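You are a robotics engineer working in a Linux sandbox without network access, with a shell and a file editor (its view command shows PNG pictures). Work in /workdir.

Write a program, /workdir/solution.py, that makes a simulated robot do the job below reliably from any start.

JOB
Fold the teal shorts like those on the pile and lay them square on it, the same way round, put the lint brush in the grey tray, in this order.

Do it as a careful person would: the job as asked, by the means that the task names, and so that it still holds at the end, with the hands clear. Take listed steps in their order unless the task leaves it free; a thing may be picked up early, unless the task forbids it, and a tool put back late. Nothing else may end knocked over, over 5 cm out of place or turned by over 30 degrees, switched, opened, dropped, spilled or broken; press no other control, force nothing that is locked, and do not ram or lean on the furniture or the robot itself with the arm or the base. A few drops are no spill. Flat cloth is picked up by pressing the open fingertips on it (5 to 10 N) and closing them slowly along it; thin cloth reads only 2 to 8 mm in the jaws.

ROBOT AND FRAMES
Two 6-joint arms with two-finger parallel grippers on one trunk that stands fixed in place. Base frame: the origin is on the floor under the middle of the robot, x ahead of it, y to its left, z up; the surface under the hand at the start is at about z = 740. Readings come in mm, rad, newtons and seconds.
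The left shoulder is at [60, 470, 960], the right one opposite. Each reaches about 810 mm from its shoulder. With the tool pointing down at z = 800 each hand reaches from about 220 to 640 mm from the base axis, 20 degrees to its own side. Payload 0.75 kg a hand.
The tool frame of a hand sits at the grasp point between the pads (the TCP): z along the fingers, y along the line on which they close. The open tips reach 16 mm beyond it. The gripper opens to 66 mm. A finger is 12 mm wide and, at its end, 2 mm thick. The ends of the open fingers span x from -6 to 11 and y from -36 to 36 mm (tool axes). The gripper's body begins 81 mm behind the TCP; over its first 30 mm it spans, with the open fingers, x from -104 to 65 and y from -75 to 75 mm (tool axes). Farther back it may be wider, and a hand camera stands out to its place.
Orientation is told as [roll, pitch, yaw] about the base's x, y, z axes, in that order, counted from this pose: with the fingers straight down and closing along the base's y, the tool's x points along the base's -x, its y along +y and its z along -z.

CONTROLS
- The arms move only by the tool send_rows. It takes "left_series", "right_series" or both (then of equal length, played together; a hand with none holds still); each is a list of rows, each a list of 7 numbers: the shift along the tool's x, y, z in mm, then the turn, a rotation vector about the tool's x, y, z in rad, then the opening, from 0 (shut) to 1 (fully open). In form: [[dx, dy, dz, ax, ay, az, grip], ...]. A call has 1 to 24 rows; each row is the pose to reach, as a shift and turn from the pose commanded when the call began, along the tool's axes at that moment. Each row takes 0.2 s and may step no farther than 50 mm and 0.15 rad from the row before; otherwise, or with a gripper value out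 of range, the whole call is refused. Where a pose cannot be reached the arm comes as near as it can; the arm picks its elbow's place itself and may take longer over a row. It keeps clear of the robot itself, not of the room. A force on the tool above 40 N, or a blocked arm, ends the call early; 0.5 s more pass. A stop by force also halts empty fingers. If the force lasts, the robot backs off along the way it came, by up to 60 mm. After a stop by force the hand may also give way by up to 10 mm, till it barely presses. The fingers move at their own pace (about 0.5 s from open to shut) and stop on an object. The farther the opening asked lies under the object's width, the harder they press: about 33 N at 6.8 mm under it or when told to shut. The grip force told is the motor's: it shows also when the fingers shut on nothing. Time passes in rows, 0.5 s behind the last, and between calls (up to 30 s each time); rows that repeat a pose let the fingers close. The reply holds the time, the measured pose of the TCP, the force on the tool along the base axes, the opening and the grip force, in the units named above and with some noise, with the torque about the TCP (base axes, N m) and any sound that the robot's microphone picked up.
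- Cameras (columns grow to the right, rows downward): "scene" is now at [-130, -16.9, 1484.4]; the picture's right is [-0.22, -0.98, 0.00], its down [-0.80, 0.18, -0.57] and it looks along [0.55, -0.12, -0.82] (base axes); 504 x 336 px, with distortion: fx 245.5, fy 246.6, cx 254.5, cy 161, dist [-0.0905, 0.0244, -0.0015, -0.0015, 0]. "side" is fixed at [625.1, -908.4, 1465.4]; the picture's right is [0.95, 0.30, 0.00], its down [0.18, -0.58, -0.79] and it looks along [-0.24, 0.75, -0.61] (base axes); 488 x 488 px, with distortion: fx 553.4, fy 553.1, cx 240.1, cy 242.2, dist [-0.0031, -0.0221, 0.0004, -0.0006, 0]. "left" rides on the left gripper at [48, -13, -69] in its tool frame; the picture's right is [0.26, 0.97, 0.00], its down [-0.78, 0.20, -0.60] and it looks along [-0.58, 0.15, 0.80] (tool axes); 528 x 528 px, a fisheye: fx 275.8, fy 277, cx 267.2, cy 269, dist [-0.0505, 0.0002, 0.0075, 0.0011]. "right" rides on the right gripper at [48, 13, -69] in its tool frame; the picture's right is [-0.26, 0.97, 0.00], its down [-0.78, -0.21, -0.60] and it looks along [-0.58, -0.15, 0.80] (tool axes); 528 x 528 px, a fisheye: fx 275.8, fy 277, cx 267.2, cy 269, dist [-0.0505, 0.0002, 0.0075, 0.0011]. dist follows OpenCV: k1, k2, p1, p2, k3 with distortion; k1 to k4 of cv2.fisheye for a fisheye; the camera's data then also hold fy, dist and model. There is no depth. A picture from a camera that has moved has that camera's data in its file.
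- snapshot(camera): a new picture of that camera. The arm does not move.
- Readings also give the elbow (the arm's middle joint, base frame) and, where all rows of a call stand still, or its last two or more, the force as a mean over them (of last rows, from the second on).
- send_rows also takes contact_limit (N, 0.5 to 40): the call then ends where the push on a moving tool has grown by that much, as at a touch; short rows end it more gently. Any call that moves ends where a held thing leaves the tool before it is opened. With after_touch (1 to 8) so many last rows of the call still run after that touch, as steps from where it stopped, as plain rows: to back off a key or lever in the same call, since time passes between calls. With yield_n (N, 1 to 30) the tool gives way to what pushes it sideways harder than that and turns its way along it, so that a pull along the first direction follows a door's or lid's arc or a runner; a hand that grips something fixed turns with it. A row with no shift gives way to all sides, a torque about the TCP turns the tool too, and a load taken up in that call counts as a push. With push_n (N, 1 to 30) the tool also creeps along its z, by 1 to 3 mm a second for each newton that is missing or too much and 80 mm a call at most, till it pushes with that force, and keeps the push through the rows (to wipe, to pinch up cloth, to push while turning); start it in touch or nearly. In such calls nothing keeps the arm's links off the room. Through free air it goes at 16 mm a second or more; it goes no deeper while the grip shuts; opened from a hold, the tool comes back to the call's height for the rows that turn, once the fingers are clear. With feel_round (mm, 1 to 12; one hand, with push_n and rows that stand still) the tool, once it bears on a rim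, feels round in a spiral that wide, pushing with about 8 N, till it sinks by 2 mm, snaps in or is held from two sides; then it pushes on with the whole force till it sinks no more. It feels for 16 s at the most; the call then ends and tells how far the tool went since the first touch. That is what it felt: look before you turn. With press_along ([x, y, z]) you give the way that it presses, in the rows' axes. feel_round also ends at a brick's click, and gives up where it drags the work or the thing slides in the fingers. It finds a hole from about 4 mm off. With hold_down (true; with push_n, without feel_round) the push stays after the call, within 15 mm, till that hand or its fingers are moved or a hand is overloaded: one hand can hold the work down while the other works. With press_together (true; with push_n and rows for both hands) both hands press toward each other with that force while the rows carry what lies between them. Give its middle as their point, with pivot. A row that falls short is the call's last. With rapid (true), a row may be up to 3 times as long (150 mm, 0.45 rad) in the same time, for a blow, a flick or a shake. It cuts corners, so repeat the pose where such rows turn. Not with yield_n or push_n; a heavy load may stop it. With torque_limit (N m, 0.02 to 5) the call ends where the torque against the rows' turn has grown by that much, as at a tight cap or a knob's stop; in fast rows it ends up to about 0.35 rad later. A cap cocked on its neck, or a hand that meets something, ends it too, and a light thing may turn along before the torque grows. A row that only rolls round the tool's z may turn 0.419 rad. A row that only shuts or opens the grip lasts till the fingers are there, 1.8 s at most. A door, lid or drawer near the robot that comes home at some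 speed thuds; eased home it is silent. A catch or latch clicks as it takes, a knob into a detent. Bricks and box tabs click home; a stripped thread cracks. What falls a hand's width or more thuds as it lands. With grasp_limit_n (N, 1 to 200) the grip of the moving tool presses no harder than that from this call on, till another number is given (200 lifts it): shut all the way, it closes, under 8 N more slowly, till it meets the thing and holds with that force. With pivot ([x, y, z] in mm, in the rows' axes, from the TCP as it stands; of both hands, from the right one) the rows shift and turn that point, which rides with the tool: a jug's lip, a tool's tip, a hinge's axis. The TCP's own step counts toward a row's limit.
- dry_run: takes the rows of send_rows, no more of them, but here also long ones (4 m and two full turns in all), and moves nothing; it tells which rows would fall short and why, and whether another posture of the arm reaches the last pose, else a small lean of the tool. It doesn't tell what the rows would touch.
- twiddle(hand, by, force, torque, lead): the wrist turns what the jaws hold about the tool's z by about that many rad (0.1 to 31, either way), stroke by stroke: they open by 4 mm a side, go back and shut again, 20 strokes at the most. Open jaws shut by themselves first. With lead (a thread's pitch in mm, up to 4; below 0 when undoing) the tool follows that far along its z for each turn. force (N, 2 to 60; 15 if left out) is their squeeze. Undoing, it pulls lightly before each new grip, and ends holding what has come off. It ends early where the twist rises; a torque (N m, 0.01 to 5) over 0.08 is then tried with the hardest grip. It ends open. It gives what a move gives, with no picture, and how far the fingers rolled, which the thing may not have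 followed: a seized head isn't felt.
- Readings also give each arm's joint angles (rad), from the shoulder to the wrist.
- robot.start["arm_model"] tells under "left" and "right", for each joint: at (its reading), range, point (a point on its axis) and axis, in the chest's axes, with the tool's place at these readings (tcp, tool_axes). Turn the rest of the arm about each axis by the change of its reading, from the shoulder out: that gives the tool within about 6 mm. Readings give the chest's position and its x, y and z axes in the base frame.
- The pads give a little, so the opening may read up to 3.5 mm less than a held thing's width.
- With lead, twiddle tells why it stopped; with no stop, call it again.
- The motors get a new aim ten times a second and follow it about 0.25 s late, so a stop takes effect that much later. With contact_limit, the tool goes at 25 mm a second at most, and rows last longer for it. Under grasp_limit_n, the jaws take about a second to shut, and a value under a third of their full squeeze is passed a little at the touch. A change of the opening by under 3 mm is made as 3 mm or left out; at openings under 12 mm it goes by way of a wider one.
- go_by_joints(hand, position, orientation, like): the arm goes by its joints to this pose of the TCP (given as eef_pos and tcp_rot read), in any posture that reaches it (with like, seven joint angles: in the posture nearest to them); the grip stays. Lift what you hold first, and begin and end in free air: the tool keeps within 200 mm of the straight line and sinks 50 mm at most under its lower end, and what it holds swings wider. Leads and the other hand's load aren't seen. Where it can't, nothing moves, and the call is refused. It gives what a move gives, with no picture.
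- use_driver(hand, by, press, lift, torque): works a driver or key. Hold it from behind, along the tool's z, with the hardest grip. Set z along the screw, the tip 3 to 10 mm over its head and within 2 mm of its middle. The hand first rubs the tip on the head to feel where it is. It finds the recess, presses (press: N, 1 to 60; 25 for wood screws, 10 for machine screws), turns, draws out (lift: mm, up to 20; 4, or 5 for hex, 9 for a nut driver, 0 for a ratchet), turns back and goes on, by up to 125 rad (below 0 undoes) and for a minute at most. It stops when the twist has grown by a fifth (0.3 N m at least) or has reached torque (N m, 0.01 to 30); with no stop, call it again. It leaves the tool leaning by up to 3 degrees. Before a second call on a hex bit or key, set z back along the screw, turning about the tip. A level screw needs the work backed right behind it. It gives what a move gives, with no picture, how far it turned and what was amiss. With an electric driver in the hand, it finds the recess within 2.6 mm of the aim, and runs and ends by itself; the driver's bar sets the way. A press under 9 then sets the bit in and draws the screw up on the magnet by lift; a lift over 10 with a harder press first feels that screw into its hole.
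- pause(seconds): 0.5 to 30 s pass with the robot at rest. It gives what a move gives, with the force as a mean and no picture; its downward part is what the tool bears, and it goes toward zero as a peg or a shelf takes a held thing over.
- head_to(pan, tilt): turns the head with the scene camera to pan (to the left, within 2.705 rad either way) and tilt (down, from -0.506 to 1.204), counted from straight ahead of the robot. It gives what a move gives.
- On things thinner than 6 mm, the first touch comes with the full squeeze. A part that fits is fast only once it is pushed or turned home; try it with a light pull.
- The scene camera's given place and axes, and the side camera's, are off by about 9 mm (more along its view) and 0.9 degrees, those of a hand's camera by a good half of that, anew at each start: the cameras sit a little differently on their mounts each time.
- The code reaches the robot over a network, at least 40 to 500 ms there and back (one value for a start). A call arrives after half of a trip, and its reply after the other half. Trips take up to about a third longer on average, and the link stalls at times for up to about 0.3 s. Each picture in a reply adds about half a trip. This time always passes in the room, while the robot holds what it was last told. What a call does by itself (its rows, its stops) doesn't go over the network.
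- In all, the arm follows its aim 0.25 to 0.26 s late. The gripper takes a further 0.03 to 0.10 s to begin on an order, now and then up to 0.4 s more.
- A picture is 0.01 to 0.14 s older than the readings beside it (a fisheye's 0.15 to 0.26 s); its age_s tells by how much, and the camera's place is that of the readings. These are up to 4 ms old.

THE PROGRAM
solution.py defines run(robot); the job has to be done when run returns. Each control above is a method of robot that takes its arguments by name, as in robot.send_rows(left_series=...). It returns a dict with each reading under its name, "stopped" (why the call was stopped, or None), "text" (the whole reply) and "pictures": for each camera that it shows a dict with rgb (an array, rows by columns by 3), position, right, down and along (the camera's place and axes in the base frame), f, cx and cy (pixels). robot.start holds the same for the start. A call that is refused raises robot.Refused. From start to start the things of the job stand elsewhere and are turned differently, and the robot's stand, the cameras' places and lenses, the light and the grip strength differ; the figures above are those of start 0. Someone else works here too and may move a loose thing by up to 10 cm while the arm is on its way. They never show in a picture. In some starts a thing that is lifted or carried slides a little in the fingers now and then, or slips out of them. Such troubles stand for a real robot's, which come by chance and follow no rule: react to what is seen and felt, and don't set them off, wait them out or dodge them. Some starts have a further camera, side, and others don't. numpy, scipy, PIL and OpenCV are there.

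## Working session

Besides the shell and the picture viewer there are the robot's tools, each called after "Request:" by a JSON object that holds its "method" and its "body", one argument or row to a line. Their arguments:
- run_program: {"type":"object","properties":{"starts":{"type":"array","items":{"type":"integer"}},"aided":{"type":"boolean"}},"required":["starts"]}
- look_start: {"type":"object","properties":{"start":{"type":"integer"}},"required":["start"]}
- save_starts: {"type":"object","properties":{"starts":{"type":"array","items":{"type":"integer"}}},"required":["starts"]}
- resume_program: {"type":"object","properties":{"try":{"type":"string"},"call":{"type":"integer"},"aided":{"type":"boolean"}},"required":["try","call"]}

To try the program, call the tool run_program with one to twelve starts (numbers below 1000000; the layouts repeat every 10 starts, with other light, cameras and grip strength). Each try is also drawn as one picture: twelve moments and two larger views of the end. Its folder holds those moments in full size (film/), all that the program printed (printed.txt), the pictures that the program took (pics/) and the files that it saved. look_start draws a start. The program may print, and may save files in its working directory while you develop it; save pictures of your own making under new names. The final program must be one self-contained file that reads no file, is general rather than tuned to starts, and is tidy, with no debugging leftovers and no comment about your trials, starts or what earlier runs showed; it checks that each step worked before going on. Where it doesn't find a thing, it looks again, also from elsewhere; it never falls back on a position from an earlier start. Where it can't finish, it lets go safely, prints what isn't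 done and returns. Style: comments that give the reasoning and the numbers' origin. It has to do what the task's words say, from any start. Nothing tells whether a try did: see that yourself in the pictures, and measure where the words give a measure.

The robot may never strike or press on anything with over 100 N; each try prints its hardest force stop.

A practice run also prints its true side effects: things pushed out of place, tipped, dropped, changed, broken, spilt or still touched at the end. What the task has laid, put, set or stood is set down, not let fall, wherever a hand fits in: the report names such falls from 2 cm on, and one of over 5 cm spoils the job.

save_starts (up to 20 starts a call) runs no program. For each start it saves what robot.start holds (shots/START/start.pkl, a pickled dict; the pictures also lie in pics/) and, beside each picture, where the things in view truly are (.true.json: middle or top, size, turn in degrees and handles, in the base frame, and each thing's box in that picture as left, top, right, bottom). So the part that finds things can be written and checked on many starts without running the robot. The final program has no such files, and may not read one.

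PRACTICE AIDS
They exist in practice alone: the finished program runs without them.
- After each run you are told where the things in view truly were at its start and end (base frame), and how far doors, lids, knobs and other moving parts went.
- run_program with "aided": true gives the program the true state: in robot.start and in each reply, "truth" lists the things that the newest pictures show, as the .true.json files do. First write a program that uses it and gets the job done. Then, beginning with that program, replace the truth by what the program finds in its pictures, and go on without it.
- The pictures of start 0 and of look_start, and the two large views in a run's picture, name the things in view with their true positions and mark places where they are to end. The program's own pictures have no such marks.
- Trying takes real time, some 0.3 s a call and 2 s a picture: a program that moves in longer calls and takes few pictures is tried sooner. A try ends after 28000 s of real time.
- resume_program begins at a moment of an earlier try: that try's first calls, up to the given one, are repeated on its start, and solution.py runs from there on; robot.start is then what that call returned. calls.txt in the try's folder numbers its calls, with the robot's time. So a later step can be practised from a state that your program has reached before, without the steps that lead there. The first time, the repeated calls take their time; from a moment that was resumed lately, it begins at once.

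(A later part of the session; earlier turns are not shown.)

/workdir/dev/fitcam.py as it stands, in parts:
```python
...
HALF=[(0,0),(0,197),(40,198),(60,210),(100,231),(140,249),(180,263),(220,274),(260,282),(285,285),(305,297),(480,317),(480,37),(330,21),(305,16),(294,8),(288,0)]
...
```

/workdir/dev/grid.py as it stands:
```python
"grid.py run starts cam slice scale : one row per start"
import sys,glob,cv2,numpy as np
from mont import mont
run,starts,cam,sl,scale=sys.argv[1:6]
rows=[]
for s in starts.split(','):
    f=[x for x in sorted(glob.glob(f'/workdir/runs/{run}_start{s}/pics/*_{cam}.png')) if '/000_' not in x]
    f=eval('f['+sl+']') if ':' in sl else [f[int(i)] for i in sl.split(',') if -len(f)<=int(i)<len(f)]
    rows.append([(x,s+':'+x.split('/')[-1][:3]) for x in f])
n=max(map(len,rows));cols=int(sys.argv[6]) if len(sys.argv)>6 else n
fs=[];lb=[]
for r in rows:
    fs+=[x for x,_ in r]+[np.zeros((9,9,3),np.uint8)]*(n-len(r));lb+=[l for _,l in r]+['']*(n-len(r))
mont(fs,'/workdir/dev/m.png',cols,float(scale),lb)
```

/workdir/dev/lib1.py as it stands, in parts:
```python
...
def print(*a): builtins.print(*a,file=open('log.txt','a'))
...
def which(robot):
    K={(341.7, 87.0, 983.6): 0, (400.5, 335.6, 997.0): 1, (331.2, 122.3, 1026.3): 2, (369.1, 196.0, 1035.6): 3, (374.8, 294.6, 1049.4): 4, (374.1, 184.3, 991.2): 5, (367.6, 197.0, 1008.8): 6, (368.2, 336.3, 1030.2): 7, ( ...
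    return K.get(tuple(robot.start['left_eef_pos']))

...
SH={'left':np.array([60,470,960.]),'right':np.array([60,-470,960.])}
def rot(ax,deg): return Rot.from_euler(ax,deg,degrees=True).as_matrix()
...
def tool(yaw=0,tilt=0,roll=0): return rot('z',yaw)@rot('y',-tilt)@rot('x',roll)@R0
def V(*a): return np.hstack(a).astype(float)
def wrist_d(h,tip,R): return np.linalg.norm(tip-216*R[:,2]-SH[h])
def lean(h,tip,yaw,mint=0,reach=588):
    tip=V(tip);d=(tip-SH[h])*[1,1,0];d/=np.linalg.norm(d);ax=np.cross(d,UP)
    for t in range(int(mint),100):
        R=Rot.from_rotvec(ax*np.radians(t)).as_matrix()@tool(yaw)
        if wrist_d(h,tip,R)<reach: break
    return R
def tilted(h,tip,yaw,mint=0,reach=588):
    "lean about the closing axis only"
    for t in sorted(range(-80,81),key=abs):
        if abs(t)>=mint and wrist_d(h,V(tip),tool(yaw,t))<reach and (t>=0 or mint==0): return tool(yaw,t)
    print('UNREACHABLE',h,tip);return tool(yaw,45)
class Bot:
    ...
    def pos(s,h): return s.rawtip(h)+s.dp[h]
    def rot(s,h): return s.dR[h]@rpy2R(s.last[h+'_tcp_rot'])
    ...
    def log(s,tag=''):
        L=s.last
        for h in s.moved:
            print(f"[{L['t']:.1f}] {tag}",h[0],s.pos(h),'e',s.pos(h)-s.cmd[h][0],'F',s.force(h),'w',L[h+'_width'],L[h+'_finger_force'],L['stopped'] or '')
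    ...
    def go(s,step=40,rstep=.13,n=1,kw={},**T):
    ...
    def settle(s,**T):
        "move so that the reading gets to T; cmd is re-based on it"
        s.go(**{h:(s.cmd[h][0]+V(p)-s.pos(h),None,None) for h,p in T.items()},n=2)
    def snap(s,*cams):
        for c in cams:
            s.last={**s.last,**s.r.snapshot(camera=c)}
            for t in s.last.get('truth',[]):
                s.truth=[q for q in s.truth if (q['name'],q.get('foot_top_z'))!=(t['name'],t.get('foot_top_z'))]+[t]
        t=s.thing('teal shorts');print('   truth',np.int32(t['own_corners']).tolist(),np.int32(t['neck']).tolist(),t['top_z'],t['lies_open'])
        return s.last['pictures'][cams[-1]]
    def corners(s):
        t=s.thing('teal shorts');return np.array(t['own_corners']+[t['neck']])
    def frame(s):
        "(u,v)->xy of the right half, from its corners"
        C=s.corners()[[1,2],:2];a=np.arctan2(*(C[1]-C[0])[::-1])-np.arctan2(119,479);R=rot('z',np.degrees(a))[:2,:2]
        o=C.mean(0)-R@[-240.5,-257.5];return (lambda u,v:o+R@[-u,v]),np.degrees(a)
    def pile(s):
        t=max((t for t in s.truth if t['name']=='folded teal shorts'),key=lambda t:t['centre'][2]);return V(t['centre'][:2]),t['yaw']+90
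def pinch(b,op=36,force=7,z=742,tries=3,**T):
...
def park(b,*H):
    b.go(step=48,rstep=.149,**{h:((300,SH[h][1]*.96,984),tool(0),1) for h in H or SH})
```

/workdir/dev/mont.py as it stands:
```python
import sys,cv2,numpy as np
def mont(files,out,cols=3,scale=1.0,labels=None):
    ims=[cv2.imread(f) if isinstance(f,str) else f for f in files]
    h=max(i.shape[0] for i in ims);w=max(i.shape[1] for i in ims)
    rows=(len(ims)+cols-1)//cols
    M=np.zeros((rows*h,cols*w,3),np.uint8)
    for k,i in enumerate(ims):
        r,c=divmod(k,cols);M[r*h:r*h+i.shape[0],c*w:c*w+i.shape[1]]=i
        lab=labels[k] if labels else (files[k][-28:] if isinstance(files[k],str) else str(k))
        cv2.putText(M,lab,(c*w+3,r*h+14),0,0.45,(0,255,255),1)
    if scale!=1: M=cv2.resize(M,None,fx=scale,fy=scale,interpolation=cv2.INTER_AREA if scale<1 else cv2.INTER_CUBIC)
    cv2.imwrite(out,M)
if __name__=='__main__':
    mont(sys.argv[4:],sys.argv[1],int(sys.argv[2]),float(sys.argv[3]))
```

View /workdir/dev/m.png

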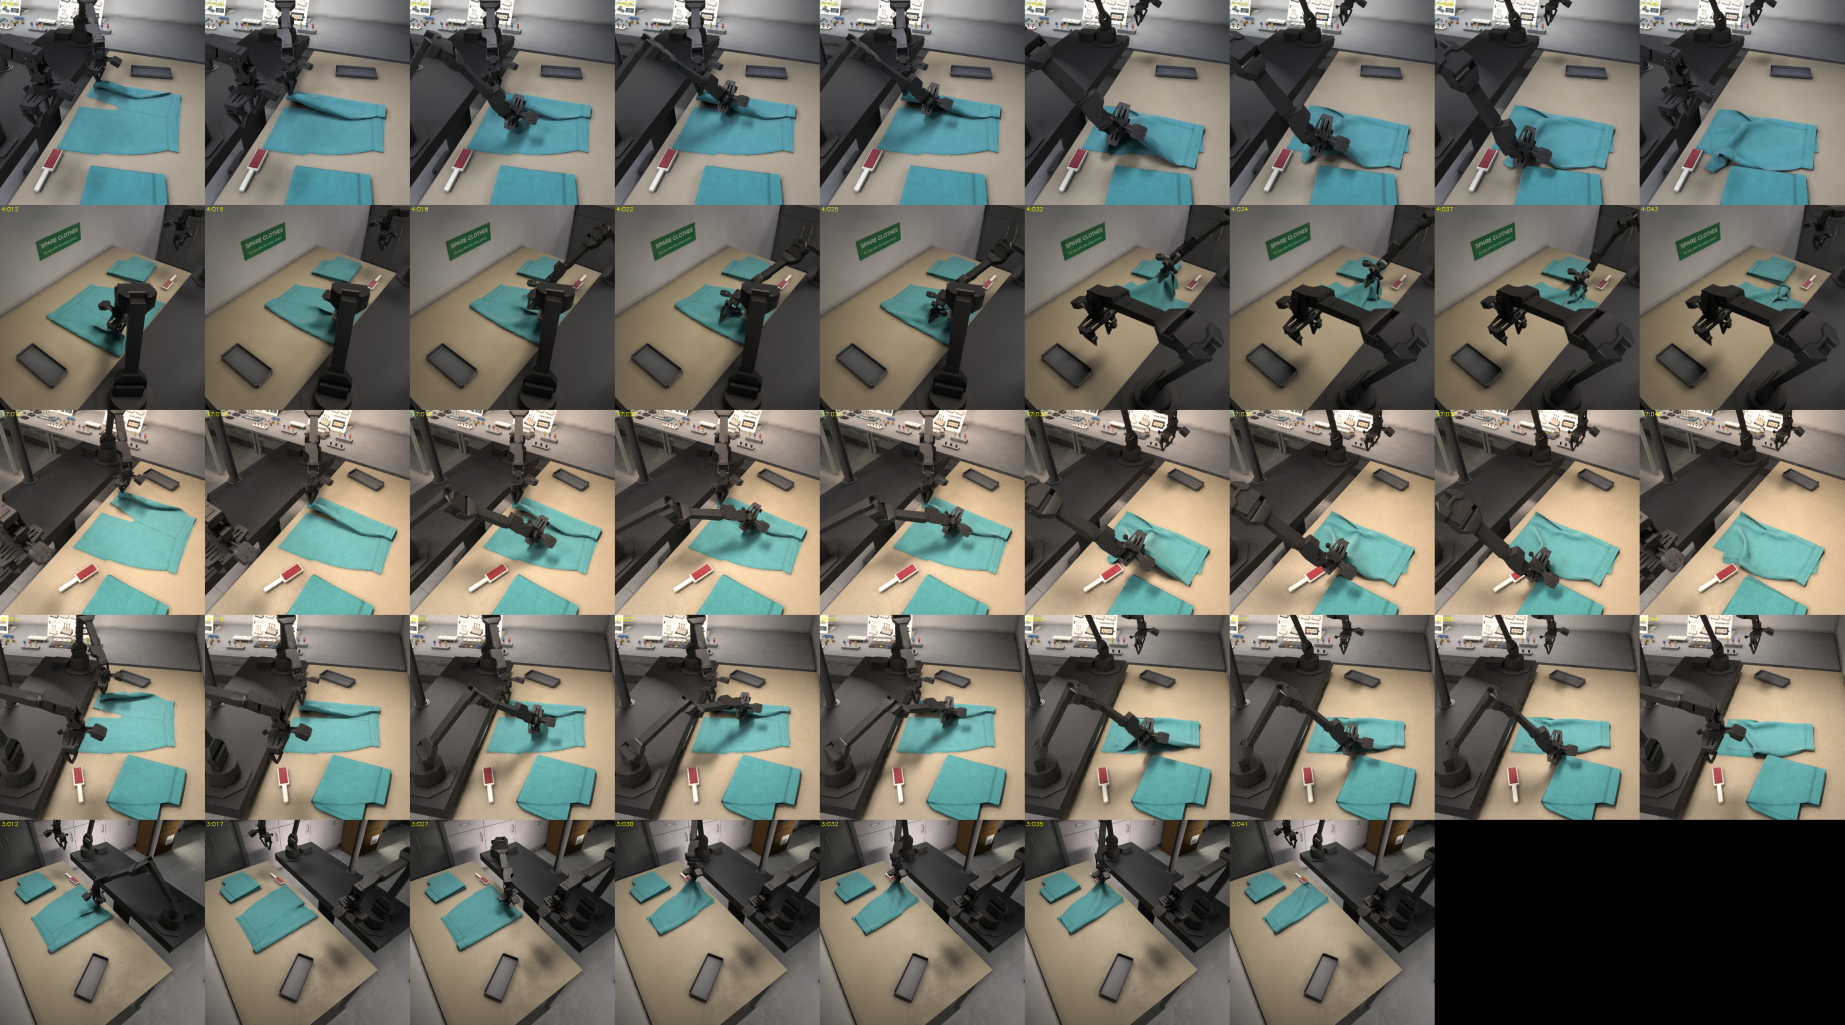

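```bash
cd /workdir/dev; python3 grid.py 009 0,17,8,2 right : 0.6 6; cd ..; grep -v truth runs/009_start17/log.txt | head -14 | cut -c1-110; grep -c . runs/009_start2/log.txt;  grep -n "STOP\|MISS\|UNREA" runs/009_start*/log.txt | cut -c1-200
```

```text
cal left [ 2.1 -2.6 -1.9] [-1.7 -3.4  1.9] 175 0.56
cal right [ 2.4 -1.2 -3.1] [-8.3 14.7 -7.2] 242 0.48
[10.1] press l [292.1 394.8 744.7] e [ 5.8 -2.4  0. ] F [ 1.  -0.2  7.2] w 35.3 0.1 
[13.7] pinch l [292.2 395.3 744.7] e [ 5.9 -1.8  0. ] F [-1.   0.9  9.5] w 2.1 32.7 
[14.9] up l [288.6 395.1 768.2] e [ 2.4 -2.1 -6.4] F [ 4.1 -2.1 -6. ] w 2.1 33.3 
[17.2] path l [315.5 213.  815.9] e [-0.2  2.9  0.9] F [-5.   5.2  0.5] w 2.1 32.7 
[19.4] path l [302.1  65.3 834.2] e [ 1.5  5.2 -0.8] F [-2.7  6.   1.3] w 2.1 33.4 
[26.4] in r [473.  130.6 776.5] e [ -1.9 -21.4   2. ] F [-12.5 -12.6   4.4] w 65.9 0.1 
[28.2] grip r [468.5 118.1 755.8] e [ -6.4 -23.9 -18.7] F [15.9 14.9 -1.5] w 2.5 22.8 
[36.3] path r [ 470.7 -131.7  840.6] e [ -2.8 -20.6  -9.4] F [ 9.7  4.6 -5.6] w 2.5 22.8 
[37.6] path r [ 473.  -148.6  808. ] e [ -0.8 -17.6   7. ] F [2.  0.9 3.7] w 2.5 23.2 
[38.9] path r [ 473.2 -162.6  763.9] e [ -0.8 -16.5   6.9] F [1.9 0.8 3.7] w 2.5 23.0 
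[40.0] down r [ 473.6 -153.9  750.5] e [ -1.2 -21.4   5.4] F [-6.8 -3.2  6.2] w 2.7 23.8 
[53.2] press r [465.8 -25.1 743.4] e [ -0.3 -19.8   0. ] F [-12.6 -12.5  10.7] w 35.7 0.3 
41
runs/009_start2/log.txt:5:[18.5] STOP l [236.8 297.4 767.1] e [0. 0. 0.] F [-1.   0.6 -0.1] w 0.0 5.0 stopped in row 3 (left hand): the held thing left the tool; the commanded pose is now the measured
runs/009_start2/log.txt:7:MISSED ['left']
runs/009_start5/log.txt:13:MISSED ['right']
runs/009_start5/log.txt:17:MISSED ['right']
runs/009_start5/log.txt:21:MISSED ['right']
runs/009_start7/log.txt:13:MISSED ['right']
runs/009_start9/log.txt:5:[16.7] STOP l [238.  298.2 766.7] e [0. 0. 0.] F [ 1.5 -0.8 -1.1] w 0.6 0.0 stopped in row 3 (left hand): the held thing left the tool; the commanded pose is now the measured
runs/009_start9/log.txt:7:MISSED ['left']
runs/009_start9/log.txt:30:[73.7] STOP r [ 413.2 -132.   754.6] e [0. 0. 0.] F [2.5 1.9 0.2] w 0.0 4.0 stopped in row 3 (right hand): the held thing left the tool; the commanded pose is now the measur
runs/009_start9/log.txt:32:MISSED ['right']
```

View /workdir/dev/m.png

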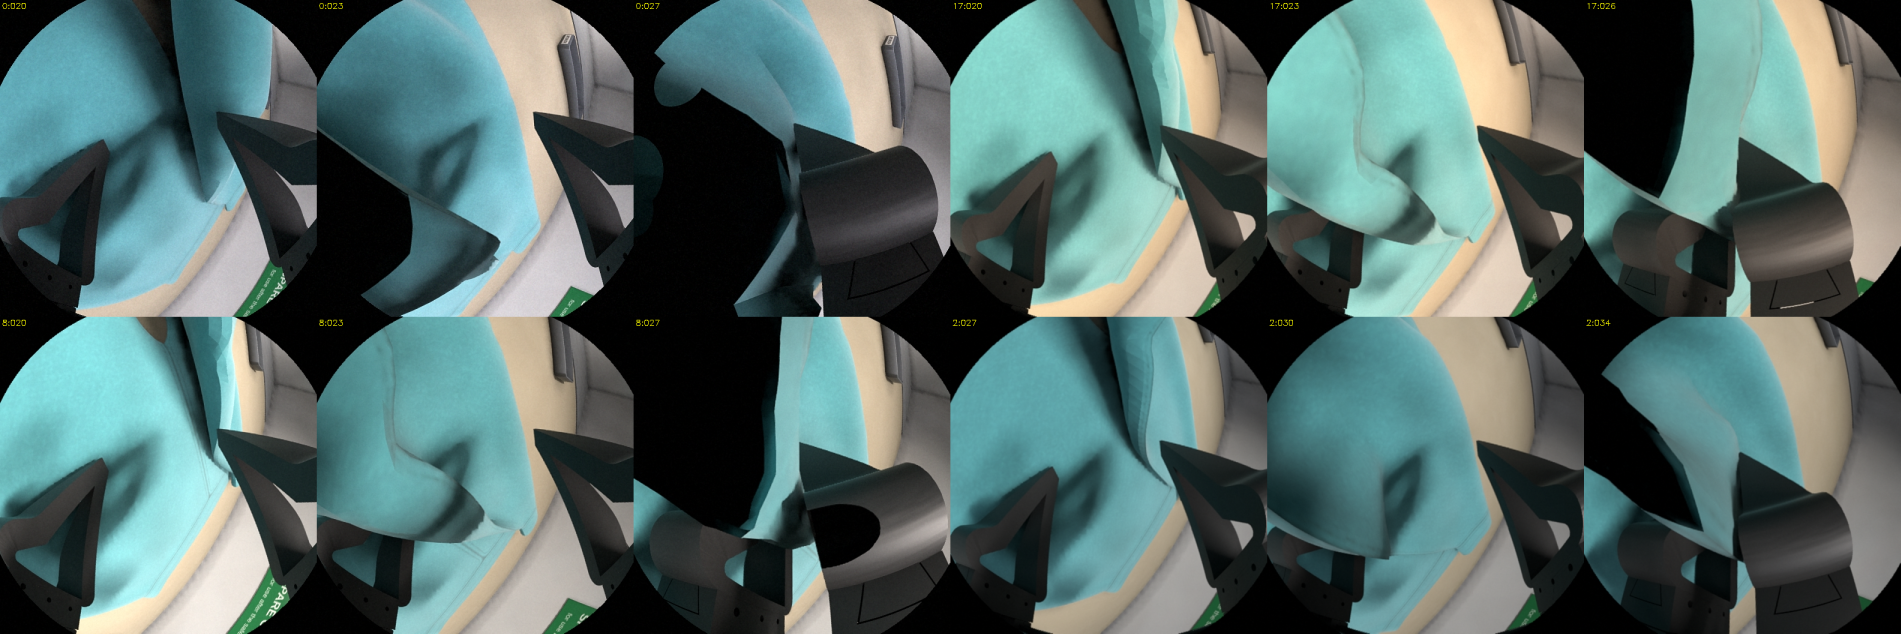

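```bash
cd /workdir/dev; cat > lay.py <<'E'
LAY={0:(265,-40,(584,-539,-80),(282,-457,-87),(545,351,-80)),1:(215,110,(531,-381,-85),(264,-344,-124),(380,541,-61)),2:(215,10,(470,-484,-81),(245,-437,-101),(333,407,-78)),3:(265,60,(614,-459,-80),(298,-362,-84),(609,457,-57)),4:(215,110,(569,-413,-80),(282,-419,-90),(467,529,-90)),5:(265,60,(638,-439,-78),(354,-441,-128),(560,508,-60)),6:(215,60,(500,-438,-95),(250,-435,-86),(540,489,-68)),7:(265,110,(625,-402,-88),(387,-326,-112),(441,556,-104)),8:(215,110,(577,-376,-99),(285,-400,-69),(408,530,-116)),9:(215,10,(572,-498,-78),(284,-496,-77),(377,450,-90))}
E
cat > geo.py <<'E'
import numpy as np,cv2
from lay import LAY
from fitcam import HALF
def R(a): a=np.radians(a);return np.array([[np.cos(a),-np.sin(a)],[np.sin(a),np.cos(a)]])
def rect(c,a,sx,sy): return np.array(c)+np.array([[1,1],[1,-1],[-1,-1],[-1,1]])*[sx/2,sy/2]@R(a).T
def arc(c,a,L,phi,n=12):
    out=[(np.array(c,float),a)]
    for i in range(n): c=out[-1][0]+R(a+phi*(i+.5)/n)@[0,L/n];out.append((c,a+phi*(i+1)/n))
    return out
ims=[]
for k,(xh,y0,p,br,tr) in LAY.items():
    best=None
    for L in range(50,500,5):
        for phi in np.arange(0,np.degrees(L/380),1):
            c,a=arc(p[:2],p[2]+90,L,phi)[-1]
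            d=[np.linalg.norm(c+R(a)@[x,138]-[60,470]) for x in(139,-125)]
            if max(d)<725: best=(L,phi,c,a,d);break
        if best: break
    L,phi,c,a,d=best
    P=rect(c,a,278,317)
    yp=max(P[i][1]+np.interp(xh+480-P[i][0],*np.array(HALF[1:12]).T) for i in(0,3))+20
    print(k,L,phi,c.round(),a,np.round(d),'park',round(yp),'shift',round(yp-y0))
    im=np.full((400,700,3),255,np.uint8);T=lambda Q:np.int32([[(700-y)/2,(900-x)/2] for x,y in Q])
    for cc,aa in arc(p[:2],p[2]+90,L,phi,4): cv2.polylines(im,[T(rect(cc,aa,278,317))],1,(200,150,0))
    cv2.fillPoly(im,[T(rect(br[:2],br[2],185,46))],(0,0,255));cv2.fillPoly(im,[T(rect(tr[:2],tr[2],100,240))],(90,90,90))
    cv2.polylines(im,[T([(xh+480-u,yp-v) for u,v in HALF])],1,(0,150,0));cv2.polylines(im,[T([(xh+480-u,y0-v) for u,v in HALF])],1,(200,220,200));cv2.line(im,*map(tuple,T([(xh-45,700),(xh-45,-700)])),0)
    ims.append(im)
from mont import mont
mont(ims,'m.png',4,.62)
E
python3 geo.py
```

```text
0 295 20.0 [ 484. -263.] 30.0 [722. 720.] park 238 shift 278
1 145 21.0 [ 492. -242.] 26.0 [724. 693.] park 233 shift 123
2 190 16.0 [ 415. -303.] 25.0 [725. 724.] park 194 shift 184
3 240 23.0 [ 527. -237.] 33.0 [724. 719.] park 257 shift 197
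4 175 22.0 [ 507. -251.] 32.0 [723. 721.] park 232 shift 122
5 235 23.0 [ 545. -225.] 35.0 [723. 721.] park 267 shift 207
6 195 28.0 [ 470. -247.] 23.0 [722. 683.] park 229 shift 169
7 215 31.0 [ 561. -199.] 33.0 [723. 700.] park 283 shift 173
8 215 32.0 [ 551. -165.] 23.0 [725. 644.] park 274 shift 164
9 250 18.0 [ 483. -266.] 30.0 [724. 722.] park 221 shift 211
```

View /workdir/dev/m.png

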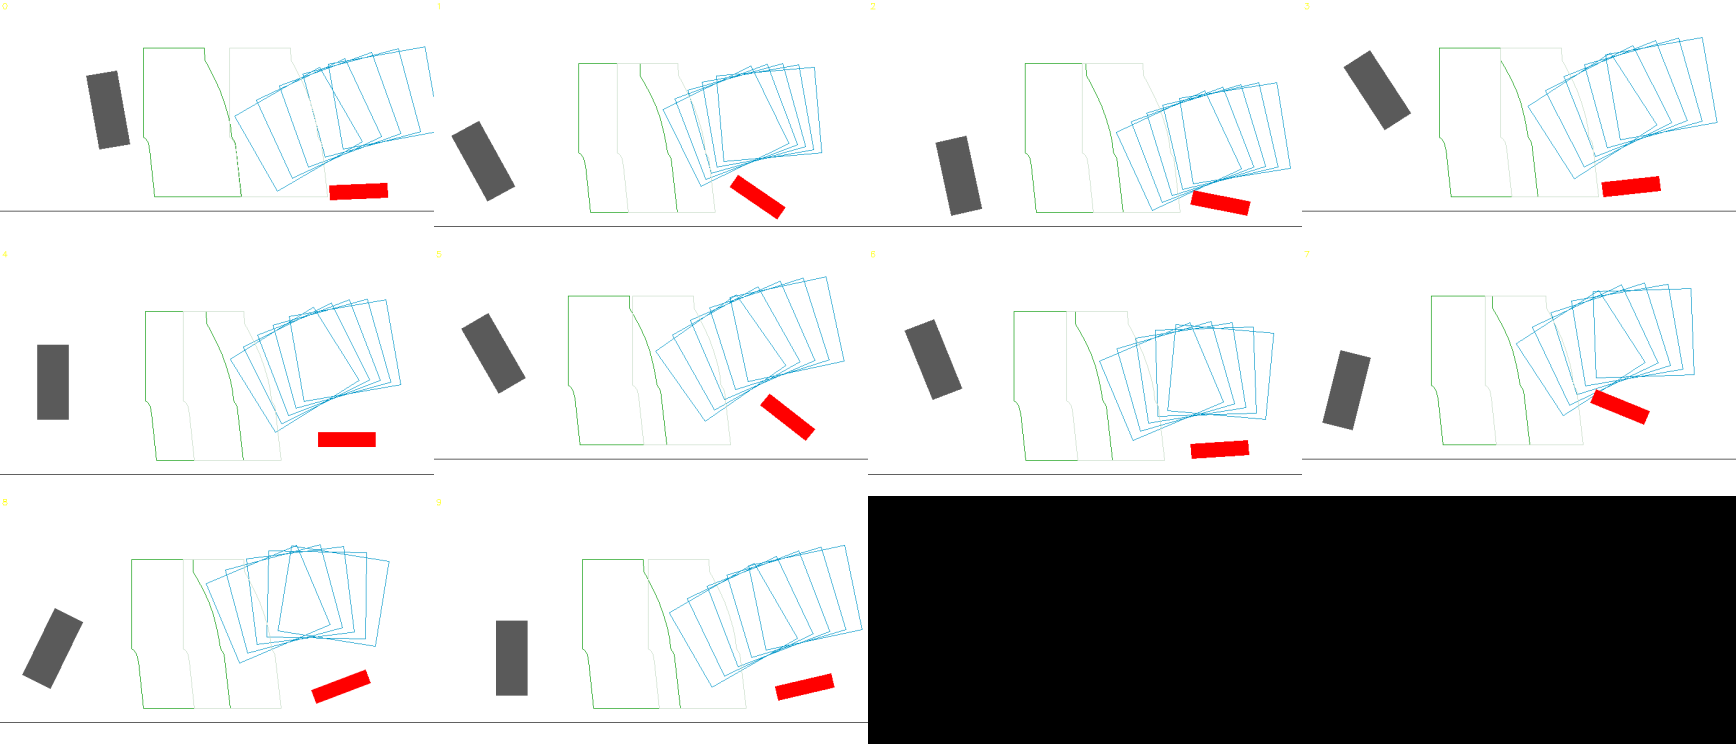

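```bash
cd /workdir; cat > dev/e8.py <<'E'
def R2(a): return rot('z',a)[:2,:2]
def arc(c,a,L,phi,n=12):
    out=[(V(c),a)]
    for i in range(n): out.append((out[-1][0]+R2(a+phi*(i+.5)/n)@[0,L/n],a+phi*(i+1)/n))
    return out
def plan(c0,a0):
    for L in range(50,500,5):
        for phi in np.arange(0,np.degrees(L/420),1):
            c,a=arc(c0,a0,L,phi)[-1]
            if max(np.linalg.norm(c+R2(a)@[x,138]-[60,470]) for x in(139,-125))<725: return L,phi
def piles(b): return [(np.int32(t['centre'][:2]).tolist(),t['yaw']+90) for t in sorted((t for t in b.truth if t['name']=='folded teal shorts'),key=lambda t:t['centre'][2])]
def push(b,poses,side,e,tilt):
    def T(c,a,gap,z): return (V(c+R2(a)@[e,side*(158+6+gap)],z),tool(a-90*side,tilt),1)
    b.go(step=48,right=[T(*poses[0],40,880),T(*poses[0],35,770)]);b.settle(right=T(*poses[0],35,748)[0]);b.log('beside');b.snap('scene','right')
    b.go(step=12,right=[T(*p,0,748) for p in poses]);b.log('pushed');b.snap('scene','right');print(piles(b),'want',poses[-1])
    b.go(step=25,right=[T(*poses[-1],30,755),T(*poses[-1],35,860)])
def run(robot):
    b=Bot(robot);t0=time.time();key=which(robot)
    robot.head_to(pan=0,tilt=0.9);park(b);b.snap('scene')
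    F,a=b.frame();xh=F(480,0)[0];y0=F(0,0)[1]
    W,op,U2,rel,e,H={0:(300,30,230,0,60,840),1:(290,36,230,1,60,840),2:(300,30,180,1,90,840),3:(308,30,230,0,30,840),4:(300,24,280,1,60,880),5:(296,36,230,0,90,880),6:(308,30,180,1,30,880),7:(300,30,280,0,60,810),8:(296,36,230,1,60,810),9:(304,36,280,0,90,840),14:(312,30,230,1,30,810),17:(304,24,180,0,60,840)}[key]
    U=460
    if not pinch(b,left=(F(U,W),tool(0,-12)),op=op): return
    b.snap('left')
    L=lambda p,t=0:(p,lean('left',p,0,t),None)
    out=max(0,np.linalg.norm(F(U,-W+10)-[60,470])-768)
    if out: b.go(step=20,left=[L(V(F(U,W),800)),L(V(F(U,W+out+25),820))]);b.snap('scene');F,a=b.frame()
    b.go(step=25,left=[L(V(F(U-15,W-40),790)),L(V(F(U-25,100),815)),L(V(F(U-10,-70),835),30)]);b.snap('side','scene')
    edge=np.interp(U2,*np.array(HALF[1:12]).T);F,a=b.frame();v=-70+15-(edge-W)
    def G(p,t=50):
        for hd in range(80,0,-2):
            R=rot('z',hd)@rot('y',-t)@tool(-90)
            if R[0,0]>0: R=R@rot('z',180)
            if wrist_d('right',p,R)<582: return R
    R=G(V(F(U2,v+30),776));lo=34*abs(R[2,1])
    b.go(right=[(V(F(U2,v-110),860),R,1),(V(F(U2,v-70),750+lo),R,1)]);b.settle(right=V(F(U2,v-60),750+lo));b.snap('right')
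    b.go(step=20,right=(b.cmd['right'][0]+[0,90,0],None,None));b.snap('right')
    b.go(n=4,right=(b.cmd['right'][0]+[0,-5,5],None,0));b.log('grip');b.snap('side','scene')
    C=b.corners();vr=b.pos('right')[1]-F(U2,0)[1];vr=-(edge-25)
    def both(vl,vr,zl,zr):
        p=V(F(U,vl),zl)
        while np.linalg.norm(p-SH['left'])>790: p[1]+=2
        b.go(step=20,left=L(p,30),right=(V(F(U2,vr),zr),R,None));b.log('both')
    both(-150,vr+W-10-150,H,H-10);both(-W+10+50,vr+55,H-20,H-30);b.snap('side','scene')
    F,a=b.frame();both(-W+10+15,vr+25,785,770);b.snap('side','scene')
    F,a=b.frame();C=b.corners();d=np.clip((C[3][1]-C[2][1]-10)*(480-U2)/480*1.2,-20,50)
    both(-W+8,vr+25-d-8,(757,775)[rel],755);b.snap('side','scene','left')
    b.go(left=(None,None,.55),right=(None,None,.25));b.snap('side','left')
    b.go(step=15,left=[(b.cmd['left'][0]+[0,-10*rel,25],None,None),(b.cmd['left'][0]+[0,20,90],None,None)],right=[(b.cmd['right'][0]+[0,-35,20],None,None),(b.cmd['right'][0]+[0,-60,80],None,None)])
    park(b);print('FOLDED');b.snap('side','scene')
    F,a=b.frame();pc0,pa0=b.pile();Ln,phi=plan(pc0,pa0);poses=arc(pc0,pa0,Ln,phi);pc,pa=poses[-1]
    yp=max(q[1]+np.interp(xh+480-q[0],*np.array(HALF[1:12]).T) for q in(pc+R2(pa)@[x,158] for x in(139,-139)))+25
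    p=F(278,-24)
    if not pinch(b,left=(p,tilted('left',V(p,742),-90+a)),z=745): return
    q=V(p[0],yp-24,762);b.go(step=20,left=[(V(p,762),None,None),(q,tool(-90+a),None),(q-[0,4,12],None,None)]);b.log('parked');b.snap('side','scene')
    print(piles(b));push(b,poses,-1,e,10)
    b.go(step=48,right=((330,-300,950),tool(60),1));b.snap('scene','side');print(piles(b))
    F,a=b.frame();pc,pa=b.pile();p=F(278,-255)
    if not pinch(b,right=(p,tilted('right',V(p,742),90+a)),z=745): return
    pl=b.pos('left')[:2];pr=b.pos('right')[:2];D=np.linalg.norm(pl-pr);c=(pl+pr)/2;a=np.degrees(np.arctan2(*(pl-pr)[::-1]))-90;print('span',D,a)
    def Wd(c,a,z,tl,tr):
        o={}
        for h,s,t in(('left',1,tl),('right',-1,tr)):
            p=V(c+R2(a)@[0,s*D/2],z)
            o[h]=(p,lean(h,p,a-90*s,t),None)
        return o
    def seq(ws,step):
        b.go(step=step,**{h:[w[h] for w in ws] for h in SH})
    seq([Wd(c,a,790,0,0),Wd(c+[10,-10],a,900,10,10),Wd(c+[40,-40],a+5,1060,25,25)],25);b.log('hang');b.snap('side','scene')
    P=lambda s:pc+R2(pa)@[139-s,158-24-D/2]
    seq([Wd((P(0)+c+[40,-40])/2,(a+pa)/2,1065,35,25),Wd(P(-8),pa,1055,45,25)],20);b.log('over');b.snap('side','scene')
    seq([Wd(P(s),pa,772+h,40,20) for s,h in((-5,268),(25,248),(120,160))],15);b.snap('side','scene')
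    seq([Wd(P(s),pa,772+h,35,10) for s,h in((200,80),(250,28),(262,14))],15);b.log('laid');b.snap('side','scene')
    b.go(left=(None,None,.55),right=(None,None,.55))
    b.go(step=20,**{h:(b.cmd[h][0]+V(R2(pa)@[-25,0],70),None,None) for h in SH});park(b);print('LAID',piles(b));b.snap('side','scene')
    pc,pa=b.pile();d=R2(pa).T@(pc0-pc);phi=pa0-pa
    push(b,[(pc+(pc0-arc(pc,pa,d[1]*1.02,phi)[-1][0])*i/12+(c-pc),a) for i,(c,a) in enumerate(arc(pc,pa,d[1]*1.02,phi))],1,e,20)
    park(b);b.snap('side','scene');print('END',piles(b),pc0,pa0,time.time()-t0)
E
cat dev/lib1.py dev/e8.py > solution.py; python3 -c "import solution"
```

```text
(no output)
```

Request:
{"method": "run_program", "body": {
  "starts": [0,1,2,3,4,5,6,7,8,9,14,17],
  "aided": true
}}

```text
start 0: the program ran to its end; ended at 124 s after 85 calls; force stops 0; side effects: spare pair is still touched; picture: runs/010_start0/film.png
truly, at the start (base frame, mm): teal shorts middle [503.0, -40.0, 743.0], its own corners (two of the hem, then the upper outer ends) [[265.0, 277.0, 746.0], [265.0, -357.0, 746.0], [744.0, -239.0, 747.0], [744.0, 154.0, 751.0]], the middle of its top edge [745.0, -40.0, 742.0], 100% lying open; lint brush middle [282.0, -457.0, 751.0], turned -87.0 degrees; spare tray top [545.0, 351.0, 744.0], turned -80.0 degrees; grey tray middle [545.0, 351.0, 754.0], turned -80.0 degrees
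truly, at the end (base frame, mm): teal shorts middle [423.0, 111.0, 745.0], its own corners (two of the hem, then the upper outer ends) [[169.0, -8.0, 725.0], [194.0, 8.0, 688.0], [646.0, 30.0, 742.0], [647.0, 15.0, 750.0]], the middle of its top edge [666.0, 207.0, 764.0], 51% lying open; lint brush middle [282.0, -457.0, 751.0], turned -87.0 degrees; spare tray top [545.0, 351.0, 744.0], turned -80.0 degrees; grey tray middle [545.0, 351.0, 754.0], turned -80.0 degrees; folded teal shorts middle [577.0, -535.0, 748.0], turned -83.0 degrees; folded teal shorts middle [584.0, -539.0, 764.0], turned -80.0 degrees

start 1: the program ran to its end; ended at 105 s after 66 calls; force stops 4, the hardest at 40 N; side effects: spare pile was pushed out of place; picture: runs/010_start1/film.png
truly, at the start (base frame, mm): teal shorts middle [453.0, 110.0, 743.0], its own corners (two of the hem, then the upper outer ends) [[215.0, 427.0, 746.0], [215.0, -207.0, 746.0], [695.0, -88.0, 747.0], [694.0, 305.0, 751.0]], the middle of its top edge [695.0, 110.0, 742.0], 100% lying open; lint brush middle [264.0, -344.0, 751.0], turned -124.0 degrees; spare tray top [380.0, 541.0, 744.0], turned -61.0 degrees; grey tray middle [380.0, 541.0, 754.0], turned -61.0 degrees
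truly, at the end (base frame, mm): teal shorts middle [436.0, -195.0, 753.0], its own corners (two of the hem, then the upper outer ends) [[216.0, -317.0, 756.0], [263.0, -261.0, 742.0], [622.0, -310.0, 741.0], [650.0, -140.0, 760.0]], the middle of its top edge [647.0, -152.0, 742.0], 39% lying open; lint brush middle [264.0, -344.0, 751.0], turned -124.0 degrees; spare tray top [380.0, 541.0, 744.0], turned -61.0 degrees; folded teal shorts middle [529.0, -487.0, 764.0], turned -80.0 degrees; folded teal shorts middle [521.0, -481.0, 748.0], turned -83.0 degrees

start 2: the program ran to its end; ended at 158 s after 106 calls; force stops 1, the hardest at 45 N; side effects: spare pile was pushed out of place; spare pair is still touched; picture: runs/010_start2/film.png
truly, at the start (base frame, mm): teal shorts middle [453.0, 10.0, 743.0], its own corners (two of the hem, then the upper outer ends) [[215.0, 327.0, 746.0], [215.0, -307.0, 746.0], [695.0, -188.0, 747.0], [694.0, 205.0, 751.0]], the middle of its top edge [695.0, 10.0, 742.0], 100% lying open; lint brush middle [245.0, -437.0, 751.0], turned -101.0 degrees; spare tray top [333.0, 407.0, 744.0], turned -78.0 degrees; grey tray middle [333.0, 407.0, 754.0], turned -78.0 degrees
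truly, at the end (base frame, mm): teal shorts middle [286.0, -7.0, 753.0], its own corners (two of the hem, then the upper outer ends) [[267.0, -217.0, 742.0], [323.0, 12.0, 741.0], [464.0, 93.0, 743.0], [358.0, -164.0, 761.0]], the middle of its top edge [426.0, 16.0, 771.0], 33% lying open; lint brush middle [239.0, -437.0, 751.0], turned -94.0 degrees; spare tray top [333.0, 407.0, 744.0], turned -78.0 degrees

start 3: the program ran to its end; ended at 98 s after 85 calls; force stops 0; side effects: spare pair is still touched; picture: runs/010_start3/film.png
truly, at the start (base frame, mm): teal shorts middle [503.0, 60.0, 743.0], its own corners (two of the hem, then the upper outer ends) [[265.0, 377.0, 746.0], [265.0, -257.0, 746.0], [745.0, -138.0, 747.0], [744.0, 255.0, 751.0]], the middle of its top edge [745.0, 60.0, 742.0], 100% lying open; lint brush middle [298.0, -362.0, 751.0], turned -84.0 degrees; spare tray top [609.0, 457.0, 744.0], turned -57.0 degrees
truly, at the end (base frame, mm): teal shorts middle [473.0, 109.0, 746.0], its own corners (two of the hem, then the upper outer ends) [[229.0, -18.0, 759.0], [214.0, -35.0, 742.0], [691.0, 18.0, 745.0], [700.0, 38.0, 756.0]], the middle of its top edge [716.0, 214.0, 744.0], 50% lying open; lint brush middle [298.0, -362.0, 751.0], turned -84.0 degrees; spare tray top [609.0, 457.0, 744.0], turned -57.0 degrees; grey tray middle [609.0, 457.0, 754.0], turned -57.0 degrees; folded teal shorts middle [607.0, -457.0, 748.0], turned -82.0 degrees; folded teal shorts middle [616.0, -466.0, 764.0], turned -78.0 degrees

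start 4: the program ran to its end; ended at 39 s after 21 calls; force stops 0; side effects: none; picture: runs/010_start4/film.png
truly, at the start (base frame, mm): teal shorts middle [453.0, 110.0, 743.0], its own corners (two of the hem, then the upper outer ends) [[215.0, 427.0, 746.0], [215.0, -207.0, 746.0], [694.0, -89.0, 747.0], [694.0, 304.0, 751.0]], the middle of its top edge [695.0, 110.0, 742.0], 100% lying open; lint brush middle [282.0, -419.0, 751.0], turned -90.0 degrees; spare tray top [467.0, 529.0, 744.0], turned -90.0 degrees; grey tray middle [467.0, 529.0, 754.0], turned -90.0 degrees
truly, at the end (base frame, mm): teal shorts middle [450.0, 115.0, 742.0], its own corners (two of the hem, then the upper outer ends) [[218.0, 437.0, 744.0], [217.0, -206.0, 745.0], [689.0, -84.0, 745.0], [693.0, 306.0, 750.0]], the middle of its top edge [690.0, 113.0, 742.0], 100% lying open; lint brush middle [282.0, -419.0, 751.0], turned -90.0 degrees; spare tray top [467.0, 529.0, 744.0], turned -90.0 degrees; grey tray middle [467.0, 529.0, 754.0], turned -90.0 degrees; folded teal shorts middle [569.0, -413.0, 764.0], turned -80.0 degrees; folded teal shorts middle [562.0, -409.0, 748.0], turned -83.0 degrees

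start 5: the program ran to its end; ended at 106 s after 85 calls; force stops 0; side effects: spare pair is still touched; picture: runs/010_start5/film.png
truly, at the start (base frame, mm): teal shorts middle [503.0, 60.0, 743.0], its own corners (two of the hem, then the upper outer ends) [[265.0, 377.0, 746.0], [265.0, -257.0, 746.0], [744.0, -139.0, 747.0], [744.0, 254.0, 751.0]], the middle of its top edge [745.0, 60.0, 742.0], 100% lying open; lint brush middle [354.0, -441.0, 751.0], turned -128.0 degrees; spare tray top [560.0, 508.0, 744.0], turned -60.0 degrees; grey tray middle [560.0, 508.0, 754.0], turned -60.0 degrees
truly, at the end (base frame, mm): teal shorts middle [475.0, 110.0, 746.0], its own corners (two of the hem, then the upper outer ends) [[228.0, -13.0, 754.0], [207.0, -10.0, 741.0], [699.0, 15.0, 744.0], [683.0, 13.0, 757.0]], the middle of its top edge [725.0, 200.0, 761.0], 50% lying open; lint brush middle [354.0, -441.0, 751.0], turned -128.0 degrees; spare tray top [560.0, 508.0, 744.0], turned -60.0 degrees; grey tray middle [560.0, 508.0, 754.0], turned -60.0 degrees; folded teal shorts middle [631.0, -435.0, 748.0], turned -81.0 degrees; folded teal shorts middle [639.0, -442.0, 764.0], turned -77.0 degrees

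start 6: the program ran to its end; ended at 125 s after 98 calls; force stops 0; side effects: spare pile was pushed out of place; picture: runs/010_start6/film.png
truly, at the start (base frame, mm): teal shorts middle [453.0, 60.0, 743.0], its own corners (two of the hem, then the upper outer ends) [[215.0, 377.0, 746.0], [215.0, -257.0, 746.0], [694.0, -139.0, 747.0], [694.0, 254.0, 751.0]], the middle of its top edge [695.0, 60.0, 742.0], 100% lying open; lint brush middle [250.0, -435.0, 751.0], turned -86.0 degrees; spare tray top [540.0, 489.0, 744.0], turned -68.0 degrees; grey tray middle [540.0, 489.0, 754.0], turned -68.0 degrees; folded teal shorts middle [500.0, -438.0, 764.0], turned -95.0 degrees
truly, at the end (base frame, mm): teal shorts middle [482.0, -199.0, 782.0], its own corners (two of the hem, then the upper outer ends) [[526.0, -340.0, 773.0], [537.0, -384.0, 773.0], [664.0, -224.0, 773.0], [644.0, -174.0, 791.0]], the middle of its top edge [601.0, -47.0, 744.0], 32% lying open; lint brush middle [250.0, -435.0, 751.0], turned -86.0 degrees; spare tray top [540.0, 489.0, 744.0], turned -68.0 degrees; grey tray middle [540.0, 489.0, 754.0], turned -68.0 degrees

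start 7: the program ran to its end; ended at 105 s after 84 calls; force stops 1, the hardest at 40 N; side effects: spare pair is still touched; picture: runs/010_start7/film.png
truly, at the start (base frame, mm): teal shorts middle [503.0, 110.0, 743.0], its own corners (two of the hem, then the upper outer ends) [[265.0, 427.0, 746.0], [265.0, -207.0, 746.0], [744.0, -89.0, 747.0], [744.0, 304.0, 751.0]], the middle of its top edge [745.0, 110.0, 742.0], 100% lying open; lint brush middle [387.0, -326.0, 751.0], turned -112.0 degrees; spare tray top [441.0, 556.0, 744.0], turned -104.0 degrees; grey tray middle [441.0, 556.0, 754.0], turned -104.0 degrees
truly, at the end (base frame, mm): teal shorts middle [475.0, 133.0, 746.0], its own corners (two of the hem, then the upper outer ends) [[224.0, 31.0, 755.0], [220.0, -15.0, 742.0], [706.0, 43.0, 745.0], [690.0, 58.0, 763.0]], the middle of its top edge [723.0, 238.0, 751.0], 51% lying open; lint brush middle [387.0, -326.0, 751.0], turned -112.0 degrees; spare tray top [441.0, 556.0, 744.0], turned -104.0 degrees; folded teal shorts middle [619.0, -397.0, 748.0], turned -90.0 degrees; folded teal shorts middle [625.0, -402.0, 764.0], turned -88.0 degrees; grey tray middle [441.0, 556.0, 754.0], turned -104.0 degrees

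start 8: the program ran to its end; ended at 164 s after 106 calls; force stops 1, the hardest at 40 N; side effects: spare pile was pushed out of place; picture: runs/010_start8/film.png
truly, at the start (base frame, mm): teal shorts middle [453.0, 110.0, 743.0], its own corners (two of the hem, then the upper outer ends) [[215.0, 427.0, 746.0], [215.0, -207.0, 746.0], [695.0, -88.0, 747.0], [694.0, 305.0, 751.0]], the middle of its top edge [695.0, 110.0, 742.0], 100% lying open; lint brush middle [285.0, -400.0, 751.0], turned -69.0 degrees; spare tray top [408.0, 530.0, 744.0], turned -116.0 degrees; grey tray middle [408.0, 530.0, 754.0], turned -116.0 degrees
truly, at the end (base frame, mm): teal shorts middle [596.0, -61.0, 776.0], its own corners (two of the hem, then the upper outer ends) [[516.0, 13.0, 741.0], [554.0, 90.0, 745.0], [688.0, -20.0, 742.0], [720.0, -35.0, 746.0]], the middle of its top edge [628.0, 60.0, 756.0], 19% lying open; lint brush middle [285.0, -400.0, 751.0], turned -69.0 degrees; spare tray top [408.0, 530.0, 744.0], turned -116.0 degrees; grey tray middle [408.0, 530.0, 754.0], turned -116.0 degrees

start 9: the program ran to its end; ended at 113 s after 92 calls; force stops 0; side effects: spare pair is still touched; picture: runs/010_start9/film.png
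truly, at the start (base frame, mm): teal shorts middle [453.0, 10.0, 743.0], its own corners (two of the hem, then the upper outer ends) [[215.0, 327.0, 746.0], [215.0, -307.0, 746.0], [694.0, -189.0, 747.0], [694.0, 204.0, 751.0]], the middle of its top edge [695.0, 10.0, 742.0], 100% lying open; lint brush middle [284.0, -496.0, 751.0], turned -77.0 degrees; spare tray top [377.0, 450.0, 744.0], turned -90.0 degrees; grey tray middle [377.0, 450.0, 754.0], turned -90.0 degrees
truly, at the end (base frame, mm): teal shorts middle [399.0, 111.0, 747.0], its own corners (two of the hem, then the upper outer ends) [[150.0, -21.0, 748.0], [140.0, -13.0, 728.0], [621.0, 26.0, 743.0], [626.0, 25.0, 754.0]], the middle of its top edge [642.0, 215.0, 758.0], 50% lying open; lint brush middle [284.0, -496.0, 751.0], turned -77.0 degrees; spare tray top [377.0, 450.0, 744.0], turned -90.0 degrees; grey tray middle [377.0, 450.0, 754.0], turned -90.0 degrees; folded teal shorts middle [565.0, -494.0, 748.0], turned -80.0 degrees; folded teal shorts middle [572.0, -498.0, 764.0], turned -78.0 degrees

start 14: the program ran to its end; ended at 148 s after 99 calls; force stops 0; side effects: none; picture: runs/010_start14/film.png
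truly, at the start (base frame, mm): teal shorts middle [453.0, 110.0, 743.0], its own corners (two of the hem, then the upper outer ends) [[215.0, 427.0, 746.0], [215.0, -207.0, 746.0], [694.0, -89.0, 747.0], [694.0, 304.0, 751.0]], the middle of its top edge [695.0, 110.0, 742.0], 100% lying open; lint brush middle [282.0, -419.0, 751.0], turned -90.0 degrees; spare tray top [467.0, 529.0, 744.0], turned -90.0 degrees; grey tray middle [467.0, 529.0, 754.0], turned -90.0 degrees
truly, at the end (base frame, mm): teal shorts middle [363.0, -67.0, 755.0], its own corners (two of the hem, then the upper outer ends) [[298.0, -249.0, 742.0], [458.0, 7.0, 741.0], [549.0, -6.0, 750.0], [398.0, -184.0, 769.0]], the middle of its top edge [422.0, -146.0, 775.0], 32% lying open; lint brush middle [282.0, -419.0, 751.0], turned -90.0 degrees; spare tray top [467.0, 529.0, 744.0], turned -90.0 degrees; grey tray middle [467.0, 529.0, 754.0], turned -90.0 degrees; folded teal shorts middle [569.0, -413.0, 764.0], turned -80.0 degrees; folded teal shorts middle [562.0, -409.0, 748.0], turned -83.0 degrees

start 17: the program crashed; ended at 17 s after 13 calls; force stops 0; side effects: spare pair is still touched; picture: runs/010_start17/film.png
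truly, at the start (base frame, mm): teal shorts middle [503.0, 110.0, 743.0], its own corners (two of the hem, then the upper outer ends) [[265.0, 427.0, 746.0], [265.0, -207.0, 746.0], [745.0, -88.0, 747.0], [744.0, 305.0, 751.0]], the middle of its top edge [745.0, 110.0, 742.0], 100% lying open; lint brush middle [388.0, -326.0, 751.0], turned -112.0 degrees; spare tray top [441.0, 556.0, 744.0], turned -104.0 degrees; grey tray middle [441.0, 556.0, 754.0], turned -104.0 degrees
truly, at the end (base frame, mm): teal shorts middle [500.0, 54.0, 749.0], its own corners (two of the hem, then the upper outer ends) [[268.0, 46.0, 837.0], [267.0, -207.0, 744.0], [742.0, -85.0, 745.0], [737.0, 108.0, 754.0]], the middle of its top edge [741.0, 114.0, 742.0], 71% lying open; lint brush middle [388.0, -326.0, 751.0], turned -112.0 degrees; spare tray top [441.0, 556.0, 744.0], turned -104.0 degrees; folded teal shorts middle [625.0, -402.0, 764.0], turned -88.0 degrees; folded teal shorts middle [619.0, -397.0, 748.0], turned -90.0 degrees
Traceback (most recent call last):
  File "solution.py", line 196, in run
    R=G(V(F(U2,v+30),776));lo=34*abs(R[2,1])
                                     ~^^^^^
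TypeError: 'NoneType' object is not subscriptable
```

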